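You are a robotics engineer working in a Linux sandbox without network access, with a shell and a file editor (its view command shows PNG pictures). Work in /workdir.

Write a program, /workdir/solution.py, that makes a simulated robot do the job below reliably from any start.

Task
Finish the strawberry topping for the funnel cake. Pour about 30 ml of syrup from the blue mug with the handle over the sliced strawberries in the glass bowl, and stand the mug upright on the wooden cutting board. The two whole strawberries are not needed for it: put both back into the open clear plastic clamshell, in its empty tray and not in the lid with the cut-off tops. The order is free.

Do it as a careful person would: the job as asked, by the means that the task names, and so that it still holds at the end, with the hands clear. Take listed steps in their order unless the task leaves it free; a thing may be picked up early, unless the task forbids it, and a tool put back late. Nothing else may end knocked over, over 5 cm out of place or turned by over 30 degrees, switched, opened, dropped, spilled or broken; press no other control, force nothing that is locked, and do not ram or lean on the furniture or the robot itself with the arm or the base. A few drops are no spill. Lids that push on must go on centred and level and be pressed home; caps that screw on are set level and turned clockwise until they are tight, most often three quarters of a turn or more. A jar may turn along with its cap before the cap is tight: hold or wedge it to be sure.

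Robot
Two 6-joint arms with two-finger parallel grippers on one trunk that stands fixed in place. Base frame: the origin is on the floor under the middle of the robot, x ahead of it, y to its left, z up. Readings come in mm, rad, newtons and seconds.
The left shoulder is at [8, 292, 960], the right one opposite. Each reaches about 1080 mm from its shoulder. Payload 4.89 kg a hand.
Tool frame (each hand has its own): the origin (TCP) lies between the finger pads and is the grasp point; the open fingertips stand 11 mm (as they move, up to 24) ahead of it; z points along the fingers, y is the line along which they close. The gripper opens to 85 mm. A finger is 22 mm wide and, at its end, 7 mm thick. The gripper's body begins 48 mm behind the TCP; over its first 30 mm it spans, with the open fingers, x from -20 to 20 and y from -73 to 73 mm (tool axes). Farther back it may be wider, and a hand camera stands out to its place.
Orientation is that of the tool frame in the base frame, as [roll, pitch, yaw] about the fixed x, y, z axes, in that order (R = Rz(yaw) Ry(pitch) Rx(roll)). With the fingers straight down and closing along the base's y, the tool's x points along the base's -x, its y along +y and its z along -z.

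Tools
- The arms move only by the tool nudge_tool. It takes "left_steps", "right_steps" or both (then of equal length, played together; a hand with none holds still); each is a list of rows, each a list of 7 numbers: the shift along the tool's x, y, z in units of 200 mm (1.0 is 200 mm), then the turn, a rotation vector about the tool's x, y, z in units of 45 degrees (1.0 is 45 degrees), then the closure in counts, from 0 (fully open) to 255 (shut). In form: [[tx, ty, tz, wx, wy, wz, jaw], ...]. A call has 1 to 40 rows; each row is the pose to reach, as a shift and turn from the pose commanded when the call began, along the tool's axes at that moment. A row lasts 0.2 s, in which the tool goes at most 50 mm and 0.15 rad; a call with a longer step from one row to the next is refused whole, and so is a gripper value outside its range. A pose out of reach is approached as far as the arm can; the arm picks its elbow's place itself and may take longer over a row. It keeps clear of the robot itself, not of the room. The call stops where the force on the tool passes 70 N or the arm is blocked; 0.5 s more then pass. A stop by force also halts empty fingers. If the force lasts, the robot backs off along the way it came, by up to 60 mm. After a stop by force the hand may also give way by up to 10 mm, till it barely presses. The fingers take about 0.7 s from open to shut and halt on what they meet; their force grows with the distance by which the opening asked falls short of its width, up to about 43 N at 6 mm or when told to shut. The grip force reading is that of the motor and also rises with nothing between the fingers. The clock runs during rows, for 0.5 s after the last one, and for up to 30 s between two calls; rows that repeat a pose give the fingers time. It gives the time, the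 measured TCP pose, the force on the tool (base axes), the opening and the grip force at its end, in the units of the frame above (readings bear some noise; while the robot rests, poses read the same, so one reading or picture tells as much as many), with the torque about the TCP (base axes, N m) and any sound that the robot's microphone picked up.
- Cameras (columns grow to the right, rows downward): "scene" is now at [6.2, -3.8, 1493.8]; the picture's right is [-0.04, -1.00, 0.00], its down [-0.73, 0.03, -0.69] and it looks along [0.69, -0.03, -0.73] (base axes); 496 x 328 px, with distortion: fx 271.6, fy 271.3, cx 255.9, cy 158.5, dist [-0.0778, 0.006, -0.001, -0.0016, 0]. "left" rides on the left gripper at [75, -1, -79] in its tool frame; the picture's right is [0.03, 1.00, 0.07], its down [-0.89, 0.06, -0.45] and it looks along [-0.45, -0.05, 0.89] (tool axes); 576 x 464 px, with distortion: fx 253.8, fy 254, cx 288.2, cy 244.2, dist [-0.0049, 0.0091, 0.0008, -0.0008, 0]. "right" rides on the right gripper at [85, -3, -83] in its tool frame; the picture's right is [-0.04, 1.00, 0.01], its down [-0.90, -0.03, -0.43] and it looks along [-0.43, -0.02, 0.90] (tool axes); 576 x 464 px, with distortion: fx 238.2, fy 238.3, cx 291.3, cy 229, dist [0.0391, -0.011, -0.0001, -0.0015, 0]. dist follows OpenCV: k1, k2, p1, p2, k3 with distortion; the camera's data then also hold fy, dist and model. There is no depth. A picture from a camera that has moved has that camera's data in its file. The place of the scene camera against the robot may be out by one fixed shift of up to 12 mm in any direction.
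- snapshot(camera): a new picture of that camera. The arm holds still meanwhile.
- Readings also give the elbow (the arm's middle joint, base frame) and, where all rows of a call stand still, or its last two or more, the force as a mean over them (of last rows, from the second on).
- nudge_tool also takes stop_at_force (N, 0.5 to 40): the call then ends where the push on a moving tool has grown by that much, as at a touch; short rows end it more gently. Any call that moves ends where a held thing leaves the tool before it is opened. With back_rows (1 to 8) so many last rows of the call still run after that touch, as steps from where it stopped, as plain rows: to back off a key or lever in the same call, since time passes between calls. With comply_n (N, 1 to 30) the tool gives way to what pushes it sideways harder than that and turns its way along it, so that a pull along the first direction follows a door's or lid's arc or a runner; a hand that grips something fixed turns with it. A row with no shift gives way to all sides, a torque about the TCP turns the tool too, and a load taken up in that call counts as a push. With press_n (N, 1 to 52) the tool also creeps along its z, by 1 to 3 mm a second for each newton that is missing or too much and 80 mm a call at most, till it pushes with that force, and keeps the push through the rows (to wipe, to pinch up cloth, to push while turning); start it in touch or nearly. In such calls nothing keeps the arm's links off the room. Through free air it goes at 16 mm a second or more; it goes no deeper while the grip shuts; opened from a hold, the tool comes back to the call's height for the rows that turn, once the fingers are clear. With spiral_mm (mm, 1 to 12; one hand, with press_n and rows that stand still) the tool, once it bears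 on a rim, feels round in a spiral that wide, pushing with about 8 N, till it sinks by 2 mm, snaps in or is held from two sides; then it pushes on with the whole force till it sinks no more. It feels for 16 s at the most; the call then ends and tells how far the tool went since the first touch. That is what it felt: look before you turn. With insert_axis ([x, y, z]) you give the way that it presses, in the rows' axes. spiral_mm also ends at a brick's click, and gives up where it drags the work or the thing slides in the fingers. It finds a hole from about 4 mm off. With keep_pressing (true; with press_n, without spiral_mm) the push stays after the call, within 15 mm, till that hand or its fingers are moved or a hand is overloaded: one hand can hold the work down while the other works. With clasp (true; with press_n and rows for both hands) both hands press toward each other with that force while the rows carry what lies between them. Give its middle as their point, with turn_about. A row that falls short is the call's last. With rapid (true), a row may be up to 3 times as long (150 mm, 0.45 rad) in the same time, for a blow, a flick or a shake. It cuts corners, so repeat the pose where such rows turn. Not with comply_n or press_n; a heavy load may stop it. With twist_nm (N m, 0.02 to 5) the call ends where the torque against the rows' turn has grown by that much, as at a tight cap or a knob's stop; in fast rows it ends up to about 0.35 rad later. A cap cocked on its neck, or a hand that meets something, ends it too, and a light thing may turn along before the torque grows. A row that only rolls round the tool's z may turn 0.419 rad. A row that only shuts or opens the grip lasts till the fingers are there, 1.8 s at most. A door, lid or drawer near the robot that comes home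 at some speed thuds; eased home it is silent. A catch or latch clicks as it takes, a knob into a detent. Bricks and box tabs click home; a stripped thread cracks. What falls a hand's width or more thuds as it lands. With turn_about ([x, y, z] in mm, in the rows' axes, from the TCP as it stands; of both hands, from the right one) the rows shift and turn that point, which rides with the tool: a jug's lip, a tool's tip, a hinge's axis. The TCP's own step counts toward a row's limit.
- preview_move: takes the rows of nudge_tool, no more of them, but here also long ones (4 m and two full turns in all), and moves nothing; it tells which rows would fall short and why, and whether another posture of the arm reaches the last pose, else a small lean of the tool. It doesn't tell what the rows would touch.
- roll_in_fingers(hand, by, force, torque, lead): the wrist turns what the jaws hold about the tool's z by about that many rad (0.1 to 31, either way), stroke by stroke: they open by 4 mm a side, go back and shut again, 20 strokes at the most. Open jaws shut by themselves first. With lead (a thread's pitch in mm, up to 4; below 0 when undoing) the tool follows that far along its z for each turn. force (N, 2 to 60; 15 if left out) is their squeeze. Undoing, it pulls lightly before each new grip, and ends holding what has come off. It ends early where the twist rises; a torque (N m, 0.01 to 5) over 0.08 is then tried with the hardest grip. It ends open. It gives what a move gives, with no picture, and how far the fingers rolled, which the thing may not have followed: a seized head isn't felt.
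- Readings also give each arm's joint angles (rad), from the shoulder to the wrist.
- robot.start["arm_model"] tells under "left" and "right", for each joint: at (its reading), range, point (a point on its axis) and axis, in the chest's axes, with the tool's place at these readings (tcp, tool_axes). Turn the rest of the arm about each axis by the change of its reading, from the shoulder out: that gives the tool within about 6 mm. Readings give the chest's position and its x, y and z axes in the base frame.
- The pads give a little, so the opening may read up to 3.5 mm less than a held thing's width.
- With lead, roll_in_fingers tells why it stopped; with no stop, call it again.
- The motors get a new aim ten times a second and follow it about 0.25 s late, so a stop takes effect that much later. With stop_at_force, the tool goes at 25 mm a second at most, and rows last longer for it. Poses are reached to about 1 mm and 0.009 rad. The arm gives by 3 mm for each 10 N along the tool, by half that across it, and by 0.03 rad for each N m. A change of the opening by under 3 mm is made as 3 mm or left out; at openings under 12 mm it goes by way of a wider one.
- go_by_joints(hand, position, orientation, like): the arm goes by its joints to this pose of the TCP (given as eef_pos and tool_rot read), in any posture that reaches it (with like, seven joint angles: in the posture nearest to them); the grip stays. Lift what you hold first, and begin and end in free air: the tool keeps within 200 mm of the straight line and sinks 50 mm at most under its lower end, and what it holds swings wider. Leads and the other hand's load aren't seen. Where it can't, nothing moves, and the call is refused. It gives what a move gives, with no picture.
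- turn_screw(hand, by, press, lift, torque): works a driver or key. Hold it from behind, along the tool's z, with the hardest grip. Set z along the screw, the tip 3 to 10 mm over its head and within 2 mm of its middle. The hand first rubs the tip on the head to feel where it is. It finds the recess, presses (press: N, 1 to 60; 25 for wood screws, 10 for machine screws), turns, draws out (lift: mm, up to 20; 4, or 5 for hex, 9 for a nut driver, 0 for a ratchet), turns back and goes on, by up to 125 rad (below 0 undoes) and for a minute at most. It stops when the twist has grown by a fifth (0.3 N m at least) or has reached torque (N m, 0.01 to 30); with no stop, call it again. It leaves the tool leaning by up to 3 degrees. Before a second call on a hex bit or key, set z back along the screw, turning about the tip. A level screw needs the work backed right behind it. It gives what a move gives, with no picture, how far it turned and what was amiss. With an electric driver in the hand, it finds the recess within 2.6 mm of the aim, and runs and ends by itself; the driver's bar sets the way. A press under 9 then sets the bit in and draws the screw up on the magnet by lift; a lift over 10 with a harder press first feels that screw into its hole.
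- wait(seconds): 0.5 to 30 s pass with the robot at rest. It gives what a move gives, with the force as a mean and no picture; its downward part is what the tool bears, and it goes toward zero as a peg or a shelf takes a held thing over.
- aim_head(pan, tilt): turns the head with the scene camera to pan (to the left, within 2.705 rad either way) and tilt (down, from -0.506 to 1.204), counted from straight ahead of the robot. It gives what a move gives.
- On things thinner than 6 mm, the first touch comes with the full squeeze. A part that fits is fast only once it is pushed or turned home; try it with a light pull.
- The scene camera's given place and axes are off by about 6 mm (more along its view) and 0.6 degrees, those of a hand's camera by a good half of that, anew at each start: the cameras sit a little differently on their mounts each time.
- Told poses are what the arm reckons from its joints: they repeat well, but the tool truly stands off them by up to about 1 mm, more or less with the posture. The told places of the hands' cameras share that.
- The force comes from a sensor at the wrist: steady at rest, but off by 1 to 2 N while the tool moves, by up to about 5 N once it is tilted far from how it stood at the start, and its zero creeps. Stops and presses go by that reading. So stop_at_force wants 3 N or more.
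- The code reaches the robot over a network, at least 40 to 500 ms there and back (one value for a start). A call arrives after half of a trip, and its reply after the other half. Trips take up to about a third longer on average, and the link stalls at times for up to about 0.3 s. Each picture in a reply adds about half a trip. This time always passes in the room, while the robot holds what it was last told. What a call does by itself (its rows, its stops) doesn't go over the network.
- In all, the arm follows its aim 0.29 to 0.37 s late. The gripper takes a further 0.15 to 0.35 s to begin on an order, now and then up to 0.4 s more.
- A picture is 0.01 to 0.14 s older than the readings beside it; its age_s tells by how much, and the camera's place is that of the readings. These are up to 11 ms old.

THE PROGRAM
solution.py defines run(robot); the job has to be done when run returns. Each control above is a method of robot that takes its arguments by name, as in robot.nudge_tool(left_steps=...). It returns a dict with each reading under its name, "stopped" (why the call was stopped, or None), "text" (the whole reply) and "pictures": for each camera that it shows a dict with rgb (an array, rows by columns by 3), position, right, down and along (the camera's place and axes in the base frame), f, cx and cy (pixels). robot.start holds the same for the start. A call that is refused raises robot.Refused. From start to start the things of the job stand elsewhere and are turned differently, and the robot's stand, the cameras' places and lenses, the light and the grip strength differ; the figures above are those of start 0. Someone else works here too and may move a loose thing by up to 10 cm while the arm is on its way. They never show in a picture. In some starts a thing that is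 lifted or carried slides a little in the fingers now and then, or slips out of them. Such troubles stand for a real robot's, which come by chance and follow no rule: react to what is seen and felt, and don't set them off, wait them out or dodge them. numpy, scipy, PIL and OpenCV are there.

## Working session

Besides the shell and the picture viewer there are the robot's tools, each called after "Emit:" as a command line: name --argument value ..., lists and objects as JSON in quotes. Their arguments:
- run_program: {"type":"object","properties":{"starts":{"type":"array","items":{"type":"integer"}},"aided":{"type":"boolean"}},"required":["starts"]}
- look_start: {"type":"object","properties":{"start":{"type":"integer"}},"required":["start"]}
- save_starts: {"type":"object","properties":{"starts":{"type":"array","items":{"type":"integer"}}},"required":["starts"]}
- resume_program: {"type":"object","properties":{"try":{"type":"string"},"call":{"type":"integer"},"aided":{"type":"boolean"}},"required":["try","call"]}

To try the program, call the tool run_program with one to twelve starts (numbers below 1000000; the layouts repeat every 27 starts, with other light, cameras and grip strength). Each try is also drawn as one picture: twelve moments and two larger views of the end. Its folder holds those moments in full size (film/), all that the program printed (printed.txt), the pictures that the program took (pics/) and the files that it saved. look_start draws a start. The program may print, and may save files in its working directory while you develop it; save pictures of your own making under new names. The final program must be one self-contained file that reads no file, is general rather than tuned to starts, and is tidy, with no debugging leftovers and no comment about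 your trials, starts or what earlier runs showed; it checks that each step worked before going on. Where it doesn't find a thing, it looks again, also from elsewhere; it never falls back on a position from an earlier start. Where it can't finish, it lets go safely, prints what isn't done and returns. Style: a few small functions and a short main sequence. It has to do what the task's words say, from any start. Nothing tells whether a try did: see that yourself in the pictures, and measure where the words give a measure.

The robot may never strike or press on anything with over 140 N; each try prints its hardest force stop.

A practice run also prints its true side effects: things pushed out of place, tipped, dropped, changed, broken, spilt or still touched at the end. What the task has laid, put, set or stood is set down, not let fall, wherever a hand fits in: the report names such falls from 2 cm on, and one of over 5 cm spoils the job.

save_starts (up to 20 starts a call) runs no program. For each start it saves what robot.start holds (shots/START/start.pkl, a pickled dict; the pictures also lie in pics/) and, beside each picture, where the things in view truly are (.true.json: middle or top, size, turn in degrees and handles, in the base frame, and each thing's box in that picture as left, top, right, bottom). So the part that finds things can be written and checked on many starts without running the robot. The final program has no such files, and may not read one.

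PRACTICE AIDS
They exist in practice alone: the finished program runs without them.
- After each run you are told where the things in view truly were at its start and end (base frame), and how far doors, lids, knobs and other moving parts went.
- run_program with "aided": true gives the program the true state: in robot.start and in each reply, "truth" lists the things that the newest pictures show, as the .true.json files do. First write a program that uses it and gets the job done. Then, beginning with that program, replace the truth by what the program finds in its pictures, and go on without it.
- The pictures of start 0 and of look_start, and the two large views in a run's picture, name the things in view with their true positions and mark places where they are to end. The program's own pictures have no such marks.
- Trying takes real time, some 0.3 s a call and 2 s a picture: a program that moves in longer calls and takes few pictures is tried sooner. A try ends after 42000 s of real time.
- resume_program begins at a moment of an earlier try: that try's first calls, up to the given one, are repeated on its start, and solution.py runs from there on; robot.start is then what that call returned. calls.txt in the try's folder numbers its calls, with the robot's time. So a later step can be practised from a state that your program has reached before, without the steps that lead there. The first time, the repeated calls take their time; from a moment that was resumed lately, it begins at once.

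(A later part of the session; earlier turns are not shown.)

```bash
cd /workdir && cat src/c_things.py src/d_arm.py
```

```text
# ---------------------------------------------------------------- seeing the other things

def colours(view):
    """Masks of strawberry red, of fruit with its leaves, and of wood."""
    r, g, b = np.moveaxis(cv2.GaussianBlur(view.rgb, (0, 0), 0.8), -1, 0)
    hue = np.degrees(np.arctan2(np.sqrt(3) * (g - b), 2 * r - g - b))
    coloured = np.maximum(r, g) > 1.3 * b + 7
    tan = hue[coloured & (hue > 19) & (r > g)]
    red_limit = np.clip(np.median(tan) - 12, 15, 22) if len(tan) > 5000 else 22
    red = (r > 1.35 * g + 6) & (r > 1.2 * b) & (hue < red_limit)
    labels, _ = ndimage.label(coloured & (r > g) & ~red)
    wood = (labels > 0) & (np.bincount(labels.ravel())[labels] > 1000)
    return red, red | coloured & ~wood, wood


def patches(view, mask, z, join):
    """Outlines of a mask on the plane at a height, with gaps of up to join bridged."""
    plan = grid(np.array([800.0, 50.0, z]), 650, 1.5)
    inside = view.sample(mask, plan) > 0.5
    labels, _ = ndimage.label(ndimage.distance_transform_edt(~inside, 1.5) <= join / 2)
    found = []
    for label, box in enumerate(ndimage.find_objects(labels), 1):
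        points = plan[box][(labels[box] == label) & inside[box]]
        hull = cv2.convexHull(points[:, :2].astype(np.float32))
        m = cv2.moments(hull)
        if m["m00"] > 150:
            spread, axes = np.linalg.eigh([[m["mu20"], m["mu11"]], [m["mu11"], m["mu02"]]])
            width, length = 4 * np.sqrt(spread / m["m00"])
            found.append(SimpleNamespace(
                middle=np.array([m["m10"] / m["m00"], m["m01"] / m["m00"], z]), hull=hull, points=points,
                area=len(points) * 1.5 ** 2, width=width, length=length, along=azimuth(axes[:, 1])))
    return sorted(found, key=lambda patch: -patch.area)


def fruit(view, z, join=8):
    """The patches of strawberry, with their leaves."""
    red, whole, _ = colours(view)
    return [patch for patch in patches(view, whole, z, join)
            if patch.width > 17 and view.sample(red, patch.points).mean() > 0.12]


def heaps(view, z):
    """Middles of the heaps of strawberry pieces."""
    return [patch.middle for patch in fruit(view, z, 24)
            if patch.area > 2400 and patch.width > 55 and patch.length < 200]


def berries(view, counter):
    """The single strawberries: patches of their size that belong to no heap."""
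    piles = heaps(view, counter + 18)
    return [patch for patch in fruit(view, counter + 18) if patch.width < 42 and patch.length < 62
            and all(apart(patch.middle, pile) > 80 for pile in piles)]


def bare_wood(view, z):
    """The points of the cutting board, each with the bare room around it."""
    wood = ndimage.binary_closing(colours(view)[2], iterations=2)
    boards = [patch for patch in patches(view, wood, z, 3) if 220 < patch.width < 450 and patch.length < 650]
    if not boards:
        return None
    plan = grid(boards[0].middle, 260, 2.0)
    room = ndimage.distance_transform_edt(view.sample(wood, plan) > 0.5, 2.0)
    note('board', boards[0].middle, boards[0].width, boards[0].length, room.max())  # DBG
    return SimpleNamespace(middle=boards[0].middle, hull=boards[0].hull, points=plan[room > 0], room=room[room > 0])


def inset(board, p):
    """How far a point lies inside the board's edge; below 0 outside."""
    return cv2.pointPolygonTest(board.hull, (float(p[0]), float(p[1])), True)


def outline(half):
    """Points along the straight sides of a rectangle."""
    corners = np.array([[1, 1], [-1, 1], [-1, -1], [1, -1], [1, 1]]) * half
    return np.concatenate([np.linspace(a, b, 40)[4:-4] for a, b in zip(corners, corners[1:])])


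def line_scores(view, centre, lines, yaws, slack):
    """How well a flat figure lies on thin bright lines, for each yaw and each shift in mm."""
    reach, size = 220 + slack, 2 * slack + 1
    grey = cv2.GaussianBlur(np.log(view.rgb.mean(-1) + 10), (0, 0), 0.6)
    plan = np.nan_to_num(view.sample(grey, grid(centre, reach, 1.0)))
    ridges = np.clip(plan - ndimage.median_filter(plan, 9), -0.05, 0.05)
    scores = np.zeros((len(yaws), size, size), np.float32)
    for score, yaw in zip(scores, yaws):
        for i, j in np.rint(lines @ turn(UP * yaw)[:2, :2].T + reach - slack).astype(int):
            score += ridges[i:i + size, j:j + size]
    return scores


def find_tray(view, tops, counter):
    """The clear tray beside the lid that holds the tops, from the glints along its edges."""
    ribs = [[x, y] for x in np.linspace(-30, 30, 16) for y in TRAY_RIBS]
    floor = np.r_[outline(TRAY_FLOOR), ribs] - [LID_OFFSET, 0]
    rims = np.r_[outline(TRAY_RIM), outline(TRAY_RIM) - [LID_OFFSET, 0]]
    yaws, slack = np.radians(np.arange(360)), 35
    scores = np.max([line_scores(view, at_height(tops, z), floor, yaws, slack)
                     + line_scores(view, at_height(tops, z + TRAY_DEPTH), rims, yaws, slack)
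                     for z in counter + np.array([-4, 1, 6])], axis=0)
    scores = (scores - scores.mean()) / (scores.std() + 1e-6)
    k, i, j = np.unravel_index(scores.argmax(), scores.shape)
    rival = scores[np.abs(wrap(yaws - yaws[k])) > 0.3].max()
    note('tray score', scores.max(), rival)  # DBG
    if scores.max() < max(8.5, 1.2 * rival):
        return None
    lid = at_height(tops, counter) + [i - slack, j - slack, 0]
    return SimpleNamespace(middle=lid - LID_OFFSET * heading(yaws[k]), lid=lid, axes=turn(UP * yaws[k]))


def within(points, middle, axes, half):
    """Which points lie over a rectangle."""
    return np.all(np.abs((points - middle) @ axes)[..., :2] < half, axis=-1)


# ---------------------------------------------------------------- the arms

class Arm:
    """One arm, moved through poses (position, axes) in the base frame."""

    def __init__(self, robot, side):
        self.robot, self.side, self.jaw = robot, side, 0
        self.inward = 1 if side == "right" else -1
        self.base = np.array(robot.start["arm_model"][side]["point"][0], float)
        self.read(robot.start)
        picture = robot.start["pictures"][side]
        self.gains = colour_gains(picture)
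        self.camera = (picture["position"] - self.p) @ self.R
        self.camera_error = np.zeros(3)
        self.rest = None              # the pose at which the thing in the hand can be left

    def read(self, reply):
        self.p = np.array(reply[self.side + "_eef_pos"], float)
        self.R = Rotation.from_euler("xyz", reply[self.side + "_tool_rot"]).as_matrix()
        self.gap = reply[self.side + "_finger_gap"]
        self.squeeze = reply[self.side + "_gripper_force"]  # DBG

    def toward(self, p, slant=0.0):
        """The azimuth from the arm's base to a point, turned inward by a slant."""
        return azimuth(p - self.base) + self.inward * slant

    def pinches(self):
        forces = [self.robot.wait(seconds=0.5)[self.side + "_gripper_force"] for _ in range(5)]
        note('pinches', np.array(forces))  # DBG
        return np.mean(forces) > TOUCH

    def steps(self, poses):
        rows = [[*(p - self.p) @ self.R / 200, *Rotation.from_matrix(self.R.T @ R).as_rotvec() * 4 / np.pi]
                for p, R in poses]
        return {self.side + "_steps": [[*map(float, row), self.jaw] for row in rows]}

    def line(self, p, R=None, step=40.0):
        """Poses along a straight line; the hand turns the way round that its wrist allows."""
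        R = self.R if R is None else R
        first, last = (wrap(azimuth(axes[:, 1]) + np.pi / 2 - 2 * self.inward) for axes in (self.R, R))
        swing = UP * (last - first)
        tip = Rotation.from_matrix((turn(swing) @ self.R).T @ R).as_rotvec()
        count = 1 + int(max(np.linalg.norm(p - self.p) / step, (abs(swing[2]) + np.linalg.norm(tip)) / 0.12))
        return [(self.p + k * (p - self.p), turn(k * swing) @ self.R @ turn(k * tip))
                for k in np.arange(1, count + 1) / count]

    def play(self, poses, **options):
        """Moves through the poses; returns why the arm was stopped, if it was."""
        for k in range(0, len(poses), 40):
            reply = self.robot.nudge_tool(**self.steps(poses[k:k + 40]), **options)
            self.read(reply)
            note(self.side, 'at', self.p, 'err', self.p - poses[k:k + 40][-1][0], self.gap, self.squeeze, reply[self.side + '_joint angles'], reply[self.side + '_force'], reply['stopped'])  # DBG
            if reply["stopped"]:
                if "left the tool" in reply["stopped"]:
                    self.rest = None
                return reply["stopped"]
        return None

    def follow(self, poses):
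        stopped = self.play(poses)
        if stopped or np.linalg.norm(self.p - poses[-1][0]) > 10:
            raise Trouble(stopped or "a place is out of reach")

    def go(self, p, R=None, step=40.0):
        self.follow(self.line(p, R, step))

    def lower(self, z, force=4.0, step=2.0):
        """Sinks to a height, or till the hand touches something; tells whether it did."""
        return self.play(self.line(at_height(self.p, z), step=step), stop_at_force=force) is not None

    def reaches(self, p, R):
        poses = self.line(p, R)[::-3][::-1]
        return "fall short" not in self.robot.preview_move(**self.steps(poses))["text"]

    def open_to(self, gap):
        self.jaw = int(np.clip(round(3 * (85 - gap)), 0, 255))
        self.read(self.robot.nudge_tool(**{self.side + "_steps": [[0.0] * 6 + [self.jaw]] * 2}))
        note(self.side, 'jaw', np.array([gap]), self.gap, self.squeeze)  # DBG

    def look(self):
        view = View(self.robot.snapshot(camera=self.side)["pictures"][self.side], self.gains)
        view.eye -= self.R @ self.camera_error
        return view

    def can_look_from(self, eye, R):
        return eye[0] > 320 and abs(eye[1] - self.base[1]) < 600 and self.reaches(eye - R @ self.camera, R)

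    def look_from(self, eye, R):
        self.go(eye - R @ self.camera, R)
        return self.look()

    def survey(self, counter, first):
        """Views from high above, beginning nearest to a point; a second slant shows what the fingers hid."""
        for x, y in sorted(LOOKOUTS, key=lambda place: apart(place, first)):
            eye = np.array([x, y, counter + 420])
            for slant in (SLANT, STRAIGHT):
                R = tool_axes(self.toward(eye, slant))
                if self.can_look_from(eye, R):
                    yield self.look_from(eye, R)

    def set_down(self, opening):
        """Lowers the thing in the hand onto its resting place, lets go and rises."""
        p, R = self.rest
        self.go(at_height(p, max(self.p[2], p[2] + 15)), R, step=20)
        self.lower(p[2] + 10, step=5)
        self.lower(p[2] - 10, step=1.5)
        self.open_to(opening)
        self.rest = None
        self.go(self.p + 70 * UP, step=12)

    def park(self):
        self.play(self.line(np.array([400, -600 * self.inward, COUNTER + 350]), tool_axes(1.8 * self.inward, 0)))
```

```bash
cd /workdir && cat src/f_pack.py; cat dev/wrap.py; cat dev/build.py; ls runs/029_start*/w*.png
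```

```text
# ---------------------------------------------------------------- packing the strawberries

def look_past_berry(arm):
    """The hand's view; a strawberry that it should hold is checked for and blanked out."""
    view = arm.look()
    if not arm.rest:
        return view
    berry = arm.p + 12 * arm.R[:, 2]
    between_pads = view.sample(colours(view)[1], berry + np.outer(np.arange(-15, 16), arm.R[:, 0]))
    note('in hand', between_pads.mean())  # DBG
    if between_pads.mean() < 0.3 and not arm.pinches():
        arm.rest = None
        raise Trouble("the strawberry slipped out")
    return view.without(berry, 30)


def see_tray(arm, near, counter):
    """The clamshell near a point, with the strawberries that lie in its tray."""
    for back, height, slant in ((130, 250, STRAIGHT), (100, 290, 0.5), (170, 220, 0.3)):
        R = tool_axes(arm.toward(near, slant))
        distance = min(apart(near, arm.base) - back, 970)
        eye = at_height(arm.base + distance * heading(arm.toward(near)), counter + height)
        arm.go(eye - R @ arm.camera, R)
        view = look_past_berry(arm)
        for tops in sorted(heaps(view, counter + 20), key=lambda heap: apart(heap, near))[:1]:
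            tray = find_tray(view, tops, counter)
            if tray:
                tray.berries = [patch for patch in fruit(view, counter + 18)
                                if within(patch.middle, tray.middle, tray.axes, TRAY_RIM)]
                tray.count = sum(1 + (patch.width * patch.length > 1900) for patch in tray.berries)
                note('tray', tray.middle, np.degrees(azimuth(tray.axes[:, 0])), [(b.middle, b.area, b.width, b.length) for b in tray.berries])  # DBG
                return tray
    return None


def find_clamshell(arm, job):
    tray = job.tray and see_tray(arm, (job.tray.middle + job.tray.lid) / 2, job.counter)
    if tray:
        return tray
    for view in arm.survey(job.counter, (800, 380)):
        for heap in heaps(view, job.counter + 20):
            note('heap', heap)  # DBG
            if apart(heap, job.bowl) > 150 and abs(heap[1] - arm.base[1]) < 550:
                tray = see_tray(arm, heap, job.counter)
                if tray:
                    return tray
    raise Trouble("the clamshell is not in sight")


def loose_berries(view, job, near):
    """The strawberries clear of clamshell, bowl and mug, the nearest to a point first."""
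    loose = [berry for berry in berries(view, job.counter)
             if apart(berry.middle, job.bowl) > 160 and apart(berry.middle, job.mug.top) > 125
             and not any(within(berry.middle, half, job.tray.axes, TRAY_RIM) for half in (job.tray.middle, job.tray.lid))]
    return sorted(loose, key=lambda berry: apart(berry.middle, near))


def find_berry(arm, job):
    """A strawberry outside the clamshell, and a view from straight above it."""
    for survey in arm.survey(job.counter, (500, 130)):
        for seen in loose_berries(survey, job, survey.eye):
            note('seen berry', seen.middle, seen.area, seen.width, seen.length)  # DBG
            eye, R = at_height(seen.middle, job.counter + 230), tool_axes(arm.toward(seen.middle, SLANT))
            if arm.can_look_from(eye, R):
                view = arm.look_from(eye, R)
                for berry in loose_berries(view, job, eye)[:1]:
                    if apart(berry.middle, eye) < 40:
                        return berry, view
    raise Trouble("no further strawberry is in sight")


def berry_grips(arm, job, berry, view):
    """Tool axes for taking a strawberry: across its length if the fingers have room, else along it."""
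    red, _, wood = colours(view)
    around = grid(berry.middle, 90, 3.0)
    rims = [half + np.pad(outline(TRAY_RIM), ((0, 0), (0, 1))) @ job.tray.axes.T
            for half in (job.tray.middle, job.tray.lid)]
    taken = (view.sample(red | wood, around) > 0.5) & (apart(around, berry.middle) > 28)
    others = np.vstack([around[taken], *rims, *job.obstacles])

    def cost(slant):
        toward = arm.toward(berry.middle, slant)
        room = np.max(np.abs((others - berry.middle) @ turn(UP * toward))[:, :2] - [11, 37], axis=1).min()
        askew = min(abs(np.sin(toward - berry.along)), abs(np.cos(toward - berry.along)) + 0.5)
        return 2 * abs(slant - SLANT) + 60 * askew - 10 * min(room, 5)

    best = min(STRAIGHT + np.arange(0.0, np.pi, 0.05), key=cost)
    note('berry', berry.middle, berry.width, berry.length, np.degrees(berry.along), 'slant', best, cost(best))  # DBG
    return [tool_axes(arm.toward(berry.middle, slant), lean) for slant, lean in ((best, 0.3), (best, 0), (STRAIGHT, 0.5))]


def pinch(arm, berry):
    """Closes on a strawberry, a little farther with each stroke, till the pads just press it."""
    upright = berry.length < np.mean(BERRY_SIZE[1:])
    askew = berry.along - azimuth(arm.R[:, 1])
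    sides = BERRY_SIZE[:2] if upright else np.add(BERRY_SIZE[1:], 2 * PINCH)
    width = np.hypot(sides[0] * np.sin(askew), sides[1] * np.cos(askew))
    note('pinch', upright, width, np.degrees(askew) % 180)  # DBG
    for gap in np.arange(width - PINCH, BERRY_SIZE[0] - 3, -PINCH):
        arm.open_to(gap)
        if arm.pinches():
            return
        arm.open_to(gap + STROKE)
    raise Trouble("the fingers missed the strawberry")


def pick_berry(arm, job):
    berry, view = find_berry(arm, job)
    above = at_height(berry.middle, job.counter + 85)
    R = next((R for R in berry_grips(arm, job, berry, view) if arm.reaches(above + 30 * UP, R)), None)
    if R is None:
        raise Trouble("a strawberry is out of reach")
    above -= at_height(12 * R[:, 2], 0)
    arm.go(above + 30 * UP, R)
    arm.open_to(BERRY_OPENING)
    arm.go(above, R, step=10)
    if not any(apart(seen.middle, berry.middle) < 13 for seen in berries(arm.look(), job.counter)):
        raise Trouble("the strawberry is not where it was")
    arm.lower(job.counter + BERRY_GRIP, step=3)
    if arm.p[2] > job.counter + BERRY_GRIP + 5:
        job.obstacles += [berry.middle + side * R[:, 1] for side in (-30, 30)]
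        raise Trouble("a finger met something beside the strawberry")
    pinch(arm, berry)
    arm.rest = arm.p, arm.R
    arm.go(arm.p + 12 * UP, step=4)
    arm.go(above + 30 * UP, R, step=15)
    look_past_berry(arm)


def rim_lift(tray, p, R):
    """How much higher than at this pose the half-open hand clears the tray's rim."""
    corners = np.array([[11, 31, 23], [12, 38, -14], [20, 55, -30], [20, 68, -48], [20, 68, -78], [38, 40, -90]])
    edge = np.concatenate([np.linspace(a, b, 8) for a, b in zip(corners, corners[1:])])
    hand = p + np.concatenate([edge * [x, y, 1] for x in (-1, 1) for y in (-1, 1)]) @ R.T
    outside = hand[~within(hand, tray.middle, tray.axes, TRAY_FLOOR)]
    return np.max(tray.middle[2] + TRAY_DEPTH + 6 - outside[:, 2], initial=0.0)


def way_out(p, R):
    """The two points by which the hand leaves the tray."""
    return p + 25 * UP, p + 25 * UP - 60 * R[:, 2]


def berry_place(arm, tray):
    """The pose for laying a strawberry in the tray, with the hand as steep as its reach allows."""
    spots = [tray.middle + tray.axes @ [x, y, 0] for x in (-12, 0, 12) for y in range(-45, 46, 15)]
    far_end = max((tray.middle + tray.axes[:, 1] * y for y in (-30, 30)), key=lambda end: apart(end, arm.base))
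    leans = list(np.radians([10, 20, 30, 35, 40, 45, 50, 55, 60]))
    options = []
    for spot in sorted(spots, key=lambda spot: apart(spot, arm.base)):
        while leans:
            R = tool_axes(arm.toward(spot, STRAIGHT), leans[0])
            p = at_height(spot - 12 * R[:, 2], spot[2] + BERRY_GRIP + 3)
            if all(arm.reaches(q + 5 * heading(arm.toward(spot)), R) for q in way_out(p, R)):
                lift = rim_lift(tray, p, R)
                crowding = sum(max(0, 65 - apart(spot, berry.middle)) for berry in tray.berries)
                wish = apart(spot, tray.middle if tray.berries else far_end)
                options.append((2 * lift + crowding + 0.3 * wish, p + lift * UP, R))
                note('option', (spot - tray.middle) @ tray.axes, np.degrees(leans[0]), lift, options[-1][0])  # DBG
                break
            leans.pop(0)
    if not options:
        raise Trouble("the tray is out of reach")
    return min(options, key=lambda option: option[0])[1:]


def lay_berry(arm, tray):
    p, R = berry_place(arm, tray)
    above, outside = way_out(p, R)
    arm.go(outside, R, step=25)
    tops = heaps(look_past_berry(arm), tray.middle[2] + 20)
    if any(within(heap, tray.middle, tray.axes, TRAY_RIM + 20) for heap in tops):
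        raise Trouble("the clamshell has been moved")
    arm.go(above, R, step=12)
    arm.lower(p[2], force=3.5, step=1.5)
    arm.open_to(arm.gap + 16)
    arm.rest = None
    arm.go(above, R, step=8)
    arm.go(outside, R, step=15)
    arm.open_to(85)


def pack_berries(arm, job):
    """put both whole strawberries into the clamshell's tray"""
    job.tray = find_clamshell(arm, job)
    while min(job.taken, job.tray.count) < BERRIES:
        before = min(job.tray.count, BERRIES - 1)
        pick_berry(arm, job)
        job.taken += 1
        job.tray = find_clamshell(arm, job)
        lay_berry(arm, job.tray)
        job.tray = find_clamshell(arm, job)
        if job.tray.count <= before:
            raise Trouble("a strawberry did not stay in the tray")
    print("Both strawberries lie in the tray.")


# ---------------------------------------------------------------- the job

def let_go(arm):
    """Sets down what the hand still holds, opens it and lifts it clear."""
    arm.read(arm.robot.wait(seconds=0.5))
    try:
        if arm.rest and arm.gap > 15:
            arm.set_down(arm.gap + 16)
    except (Trouble, arm.robot.Refused):
        arm.lower(arm.p[2] - 150)
    arm.rest = None
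    arm.open_to(arm.gap + 14)
    arm.play(arm.line(at_height(arm.p, max(arm.p[2], COUNTER + 180)), step=15))
    arm.open_to(85)


def attempt(step, arm, job, tries=5):
    """Repeats a step till it has worked, takes the arm out of the way and tells whether it has."""
    done = False
    while tries and not done:
        tries -= 1
        try:
            step(arm, job)
            done = True
        except (Trouble, arm.robot.Refused) as trouble:
            print("Trouble:", trouble)
            note('TROUBLE', trouble)  # DBG
            let_go(arm)
    arm.park()
    return done


def run(robot):
    left, right = Arm(robot, "left"), Arm(robot, "right")
    job = SimpleNamespace(counter=COUNTER, board=None, bowl=None, mug=None, spot=None, tray=None,
                          full=None, syrup=None, portions=0, taken=0, obstacles=[])
    steps = [(pack_berries, left), (serve_syrup, right)]
    left.park()
    if attempt(look_around, right, job):
        for _ in range(2):
            steps = [(step, arm) for step, arm in steps if not attempt(step, arm, job)]
    for step, _ in steps:
        print("Not done:", step.__doc__)


np.set_printoptions(precision=1, suppress=True, linewidth=250, legacy='1.25')
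import time
_t0 = time.time()
_now = [0.0, 1e9]
def note(*a):
    with open('notes.txt', 'a') as f: print(*[round(float(x), 2) if isinstance(x, (float, np.floating)) else x for x in a], f'@{_now[0]:.0f}s/{(time.time() - _t0) / 60:.0f}min', file=f)
_log = []
def look(self):
    import pickle
    d = self.robot.snapshot(camera=self.side)
    view = View(d["pictures"][self.side], self.gains)
    view.eye -= self.R @ self.camera_error
    with open('looks.pkl', 'ab') as f:
        pickle.dump(dict(cam=self.side, pic=d['pictures'][self.side], gains=self.gains, eye=view.eye, p=self.p, R=self.R, truth=d.get('truth'), held=bool(self.rest)), f)
    note('LOOK', len(_log), [(t['name'][-5:], t.get('centre'), t.get('yaw'), t.get('tilt')) for t in d.get('truth') or [] if 'centre' in t]); _log.append(0)
    return view
Arm.look = look
class Enough(Exception): pass
_read = Arm.read
def read(self, reply):
    _read(self, reply); _now[0] = reply['time_s']
    if _now[0] > min(_now[1], 650): raise Enough
Arm.read = read
_pour = pour
def pour(arm, job, held):
    _pour(arm, job, held); _now[1] = min(_now[1], _now[0] + 130)
_run = run
def run(robot):
    try: _run(robot)
    except Enough: print('DEV GUARD stopped the run')
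    note('END')
import glob,sys
s=''.join(open(f).read() for f in sorted(glob.glob('/workdir/src/*.py')))
if 'final' in sys.argv:
    s=''.join(l for l in s.splitlines(True) if '# DBG' not in l)
else:
    s+=open('/workdir/dev/wrap.py').read()
    for f in sys.argv[1:]: s+=open(f).read()
open('/workdir/solution.py','w').write(s); compile(s,'s','exec'); print(len(s.splitlines()),'lines')
runs/029_start111/w0.png
runs/029_start111/w1.png
runs/029_start111/w2.png
runs/029_start122/w0.png
runs/029_start122/w1.png
runs/029_start176/w0.png
runs/029_start176/w1.png
runs/029_start203/w0.png
runs/029_start203/w1.png
runs/029_start30/w0.png
runs/029_start30/w1.png
runs/029_start41/w0.png
runs/029_start41/w1.png
runs/029_start57/w0.png
runs/029_start57/w1.png
runs/029_start57/w2.png
runs/029_start57/w3.png
runs/029_start68/w0.png
runs/029_start68/w1.png
```

View /workdir/runs/029_start41/w0.png

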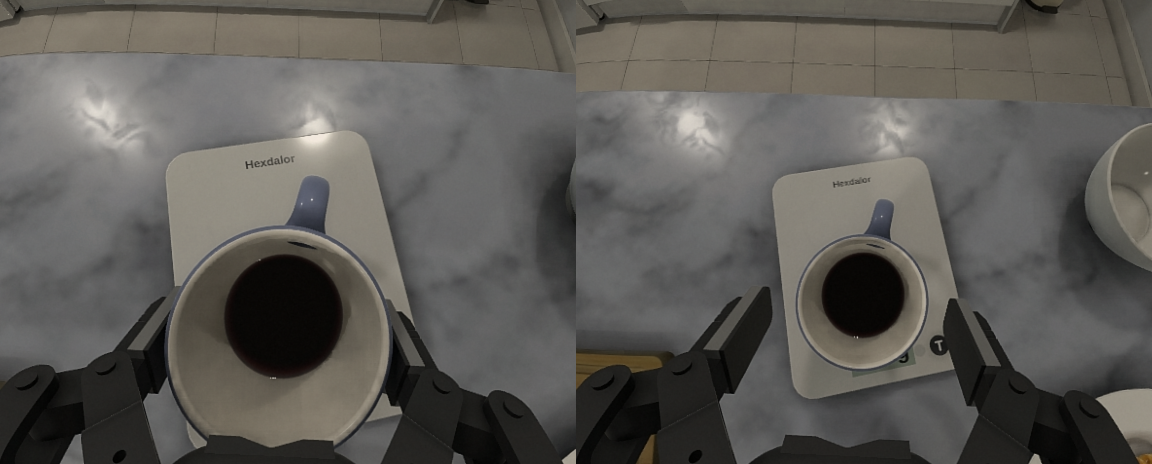

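```bash
cd /workdir && python3 -c "
import cv2,glob,numpy as np
fs=sorted(glob.glob('runs/029_start*/w*.png'))
ims=[]
for f in fs:
    im=cv2.imread(f)[130:440,576+150:576+450].copy()
    cv2.putText(im,f[14:],(2,14),0,0.5,(0,255,255),1)
    ims.append(im)
while len(ims)%5: ims.append(ims[0]*0)
cv2.imwrite('dev/m.png',np.vstack([np.hstack(ims[i:i+5]) for i in range(0,len(ims),5)]))
"; grep -h scale runs/029_start41/notes.txt | head -3 | cut -c1-600; cat runs/029_start41/printed.txt | cut -c1-1500
```

```text
scale {'name': 'kitchen scale', 'centre': [1021.0, -501.0, 912.0], 'size': [170.0, 220.0, 18.0], 'yaw': -76.0, 'tilt': 0, 'foot_top_z': [903.0, 921.0]} @74s/1min
LOOK 17 [('mug', [1013.0, -502.0, 968.0], -10.0, 0), (' bowl', [757.0, -97.0, 946.0], -87.0, 0), ('berry', [463.0, 2.0, 915.0], -87.0, 85), ('shell', [1011.0, 304.0, 921.0], -24.0, 0), ('berry', [494.0, 205.0, 924.0], 134.0, 0), ('scale', [1021.0, -501.0, 912.0], -76.0, 0), (' dish', [809.0, -519.0, 926.0], -139.0, 0), (' bowl', [1097.0, -785.0, 937.0], -87.0, 0), (' cake', [790.0, -761.0, 918.0], None, None), ('plate', [786.0, -766.0, 915.0], -87.0, 0), ('spoon', [642.0, -552.0, 910.0], -24.0, 0), ('slice', [768.0, -129.0, 958.0], -29.0, 23)] @86s/2min
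LOOK 18 [('mug', [1013.0, -502.0, 968.0], -10.0, 0), (' bowl', [757.0, -97.0, 946.0], -87.0, 0), ('berry', [463.0, 2.0, 915.0], -87.0, 85), ('shell', [1011.0, 304.0, 921.0], -24.0, 0), ('berry', [494.0, 205.0, 924.0], 134.0, 0), ('scale', [1021.0, -501.0, 912.0], -76.0, 0), ('utton', [950.0, -574.0, 922.0], None, None), (' dish', [809.0, -519.0, 926.0], -139.0, 0), (' bowl', [1097.0, -785.0, 937.0], -87.0, 0), (' cake', [790.0, -761.0, 918.0], None, None), ('spoon', [642.0, -552.0, 910.0], -24.0, 0), ('plate', [786.0, -766.0, 915.0], -87.0, 0), ('slice', [768.0, -129.0, 958.0], -29.0, 23)] @91
PLAN [30, 999] FULL 124.7; LEVEL 130.5; LEVEL 98.5; the mug is not where it was
DEV GUARD stopped the run
```

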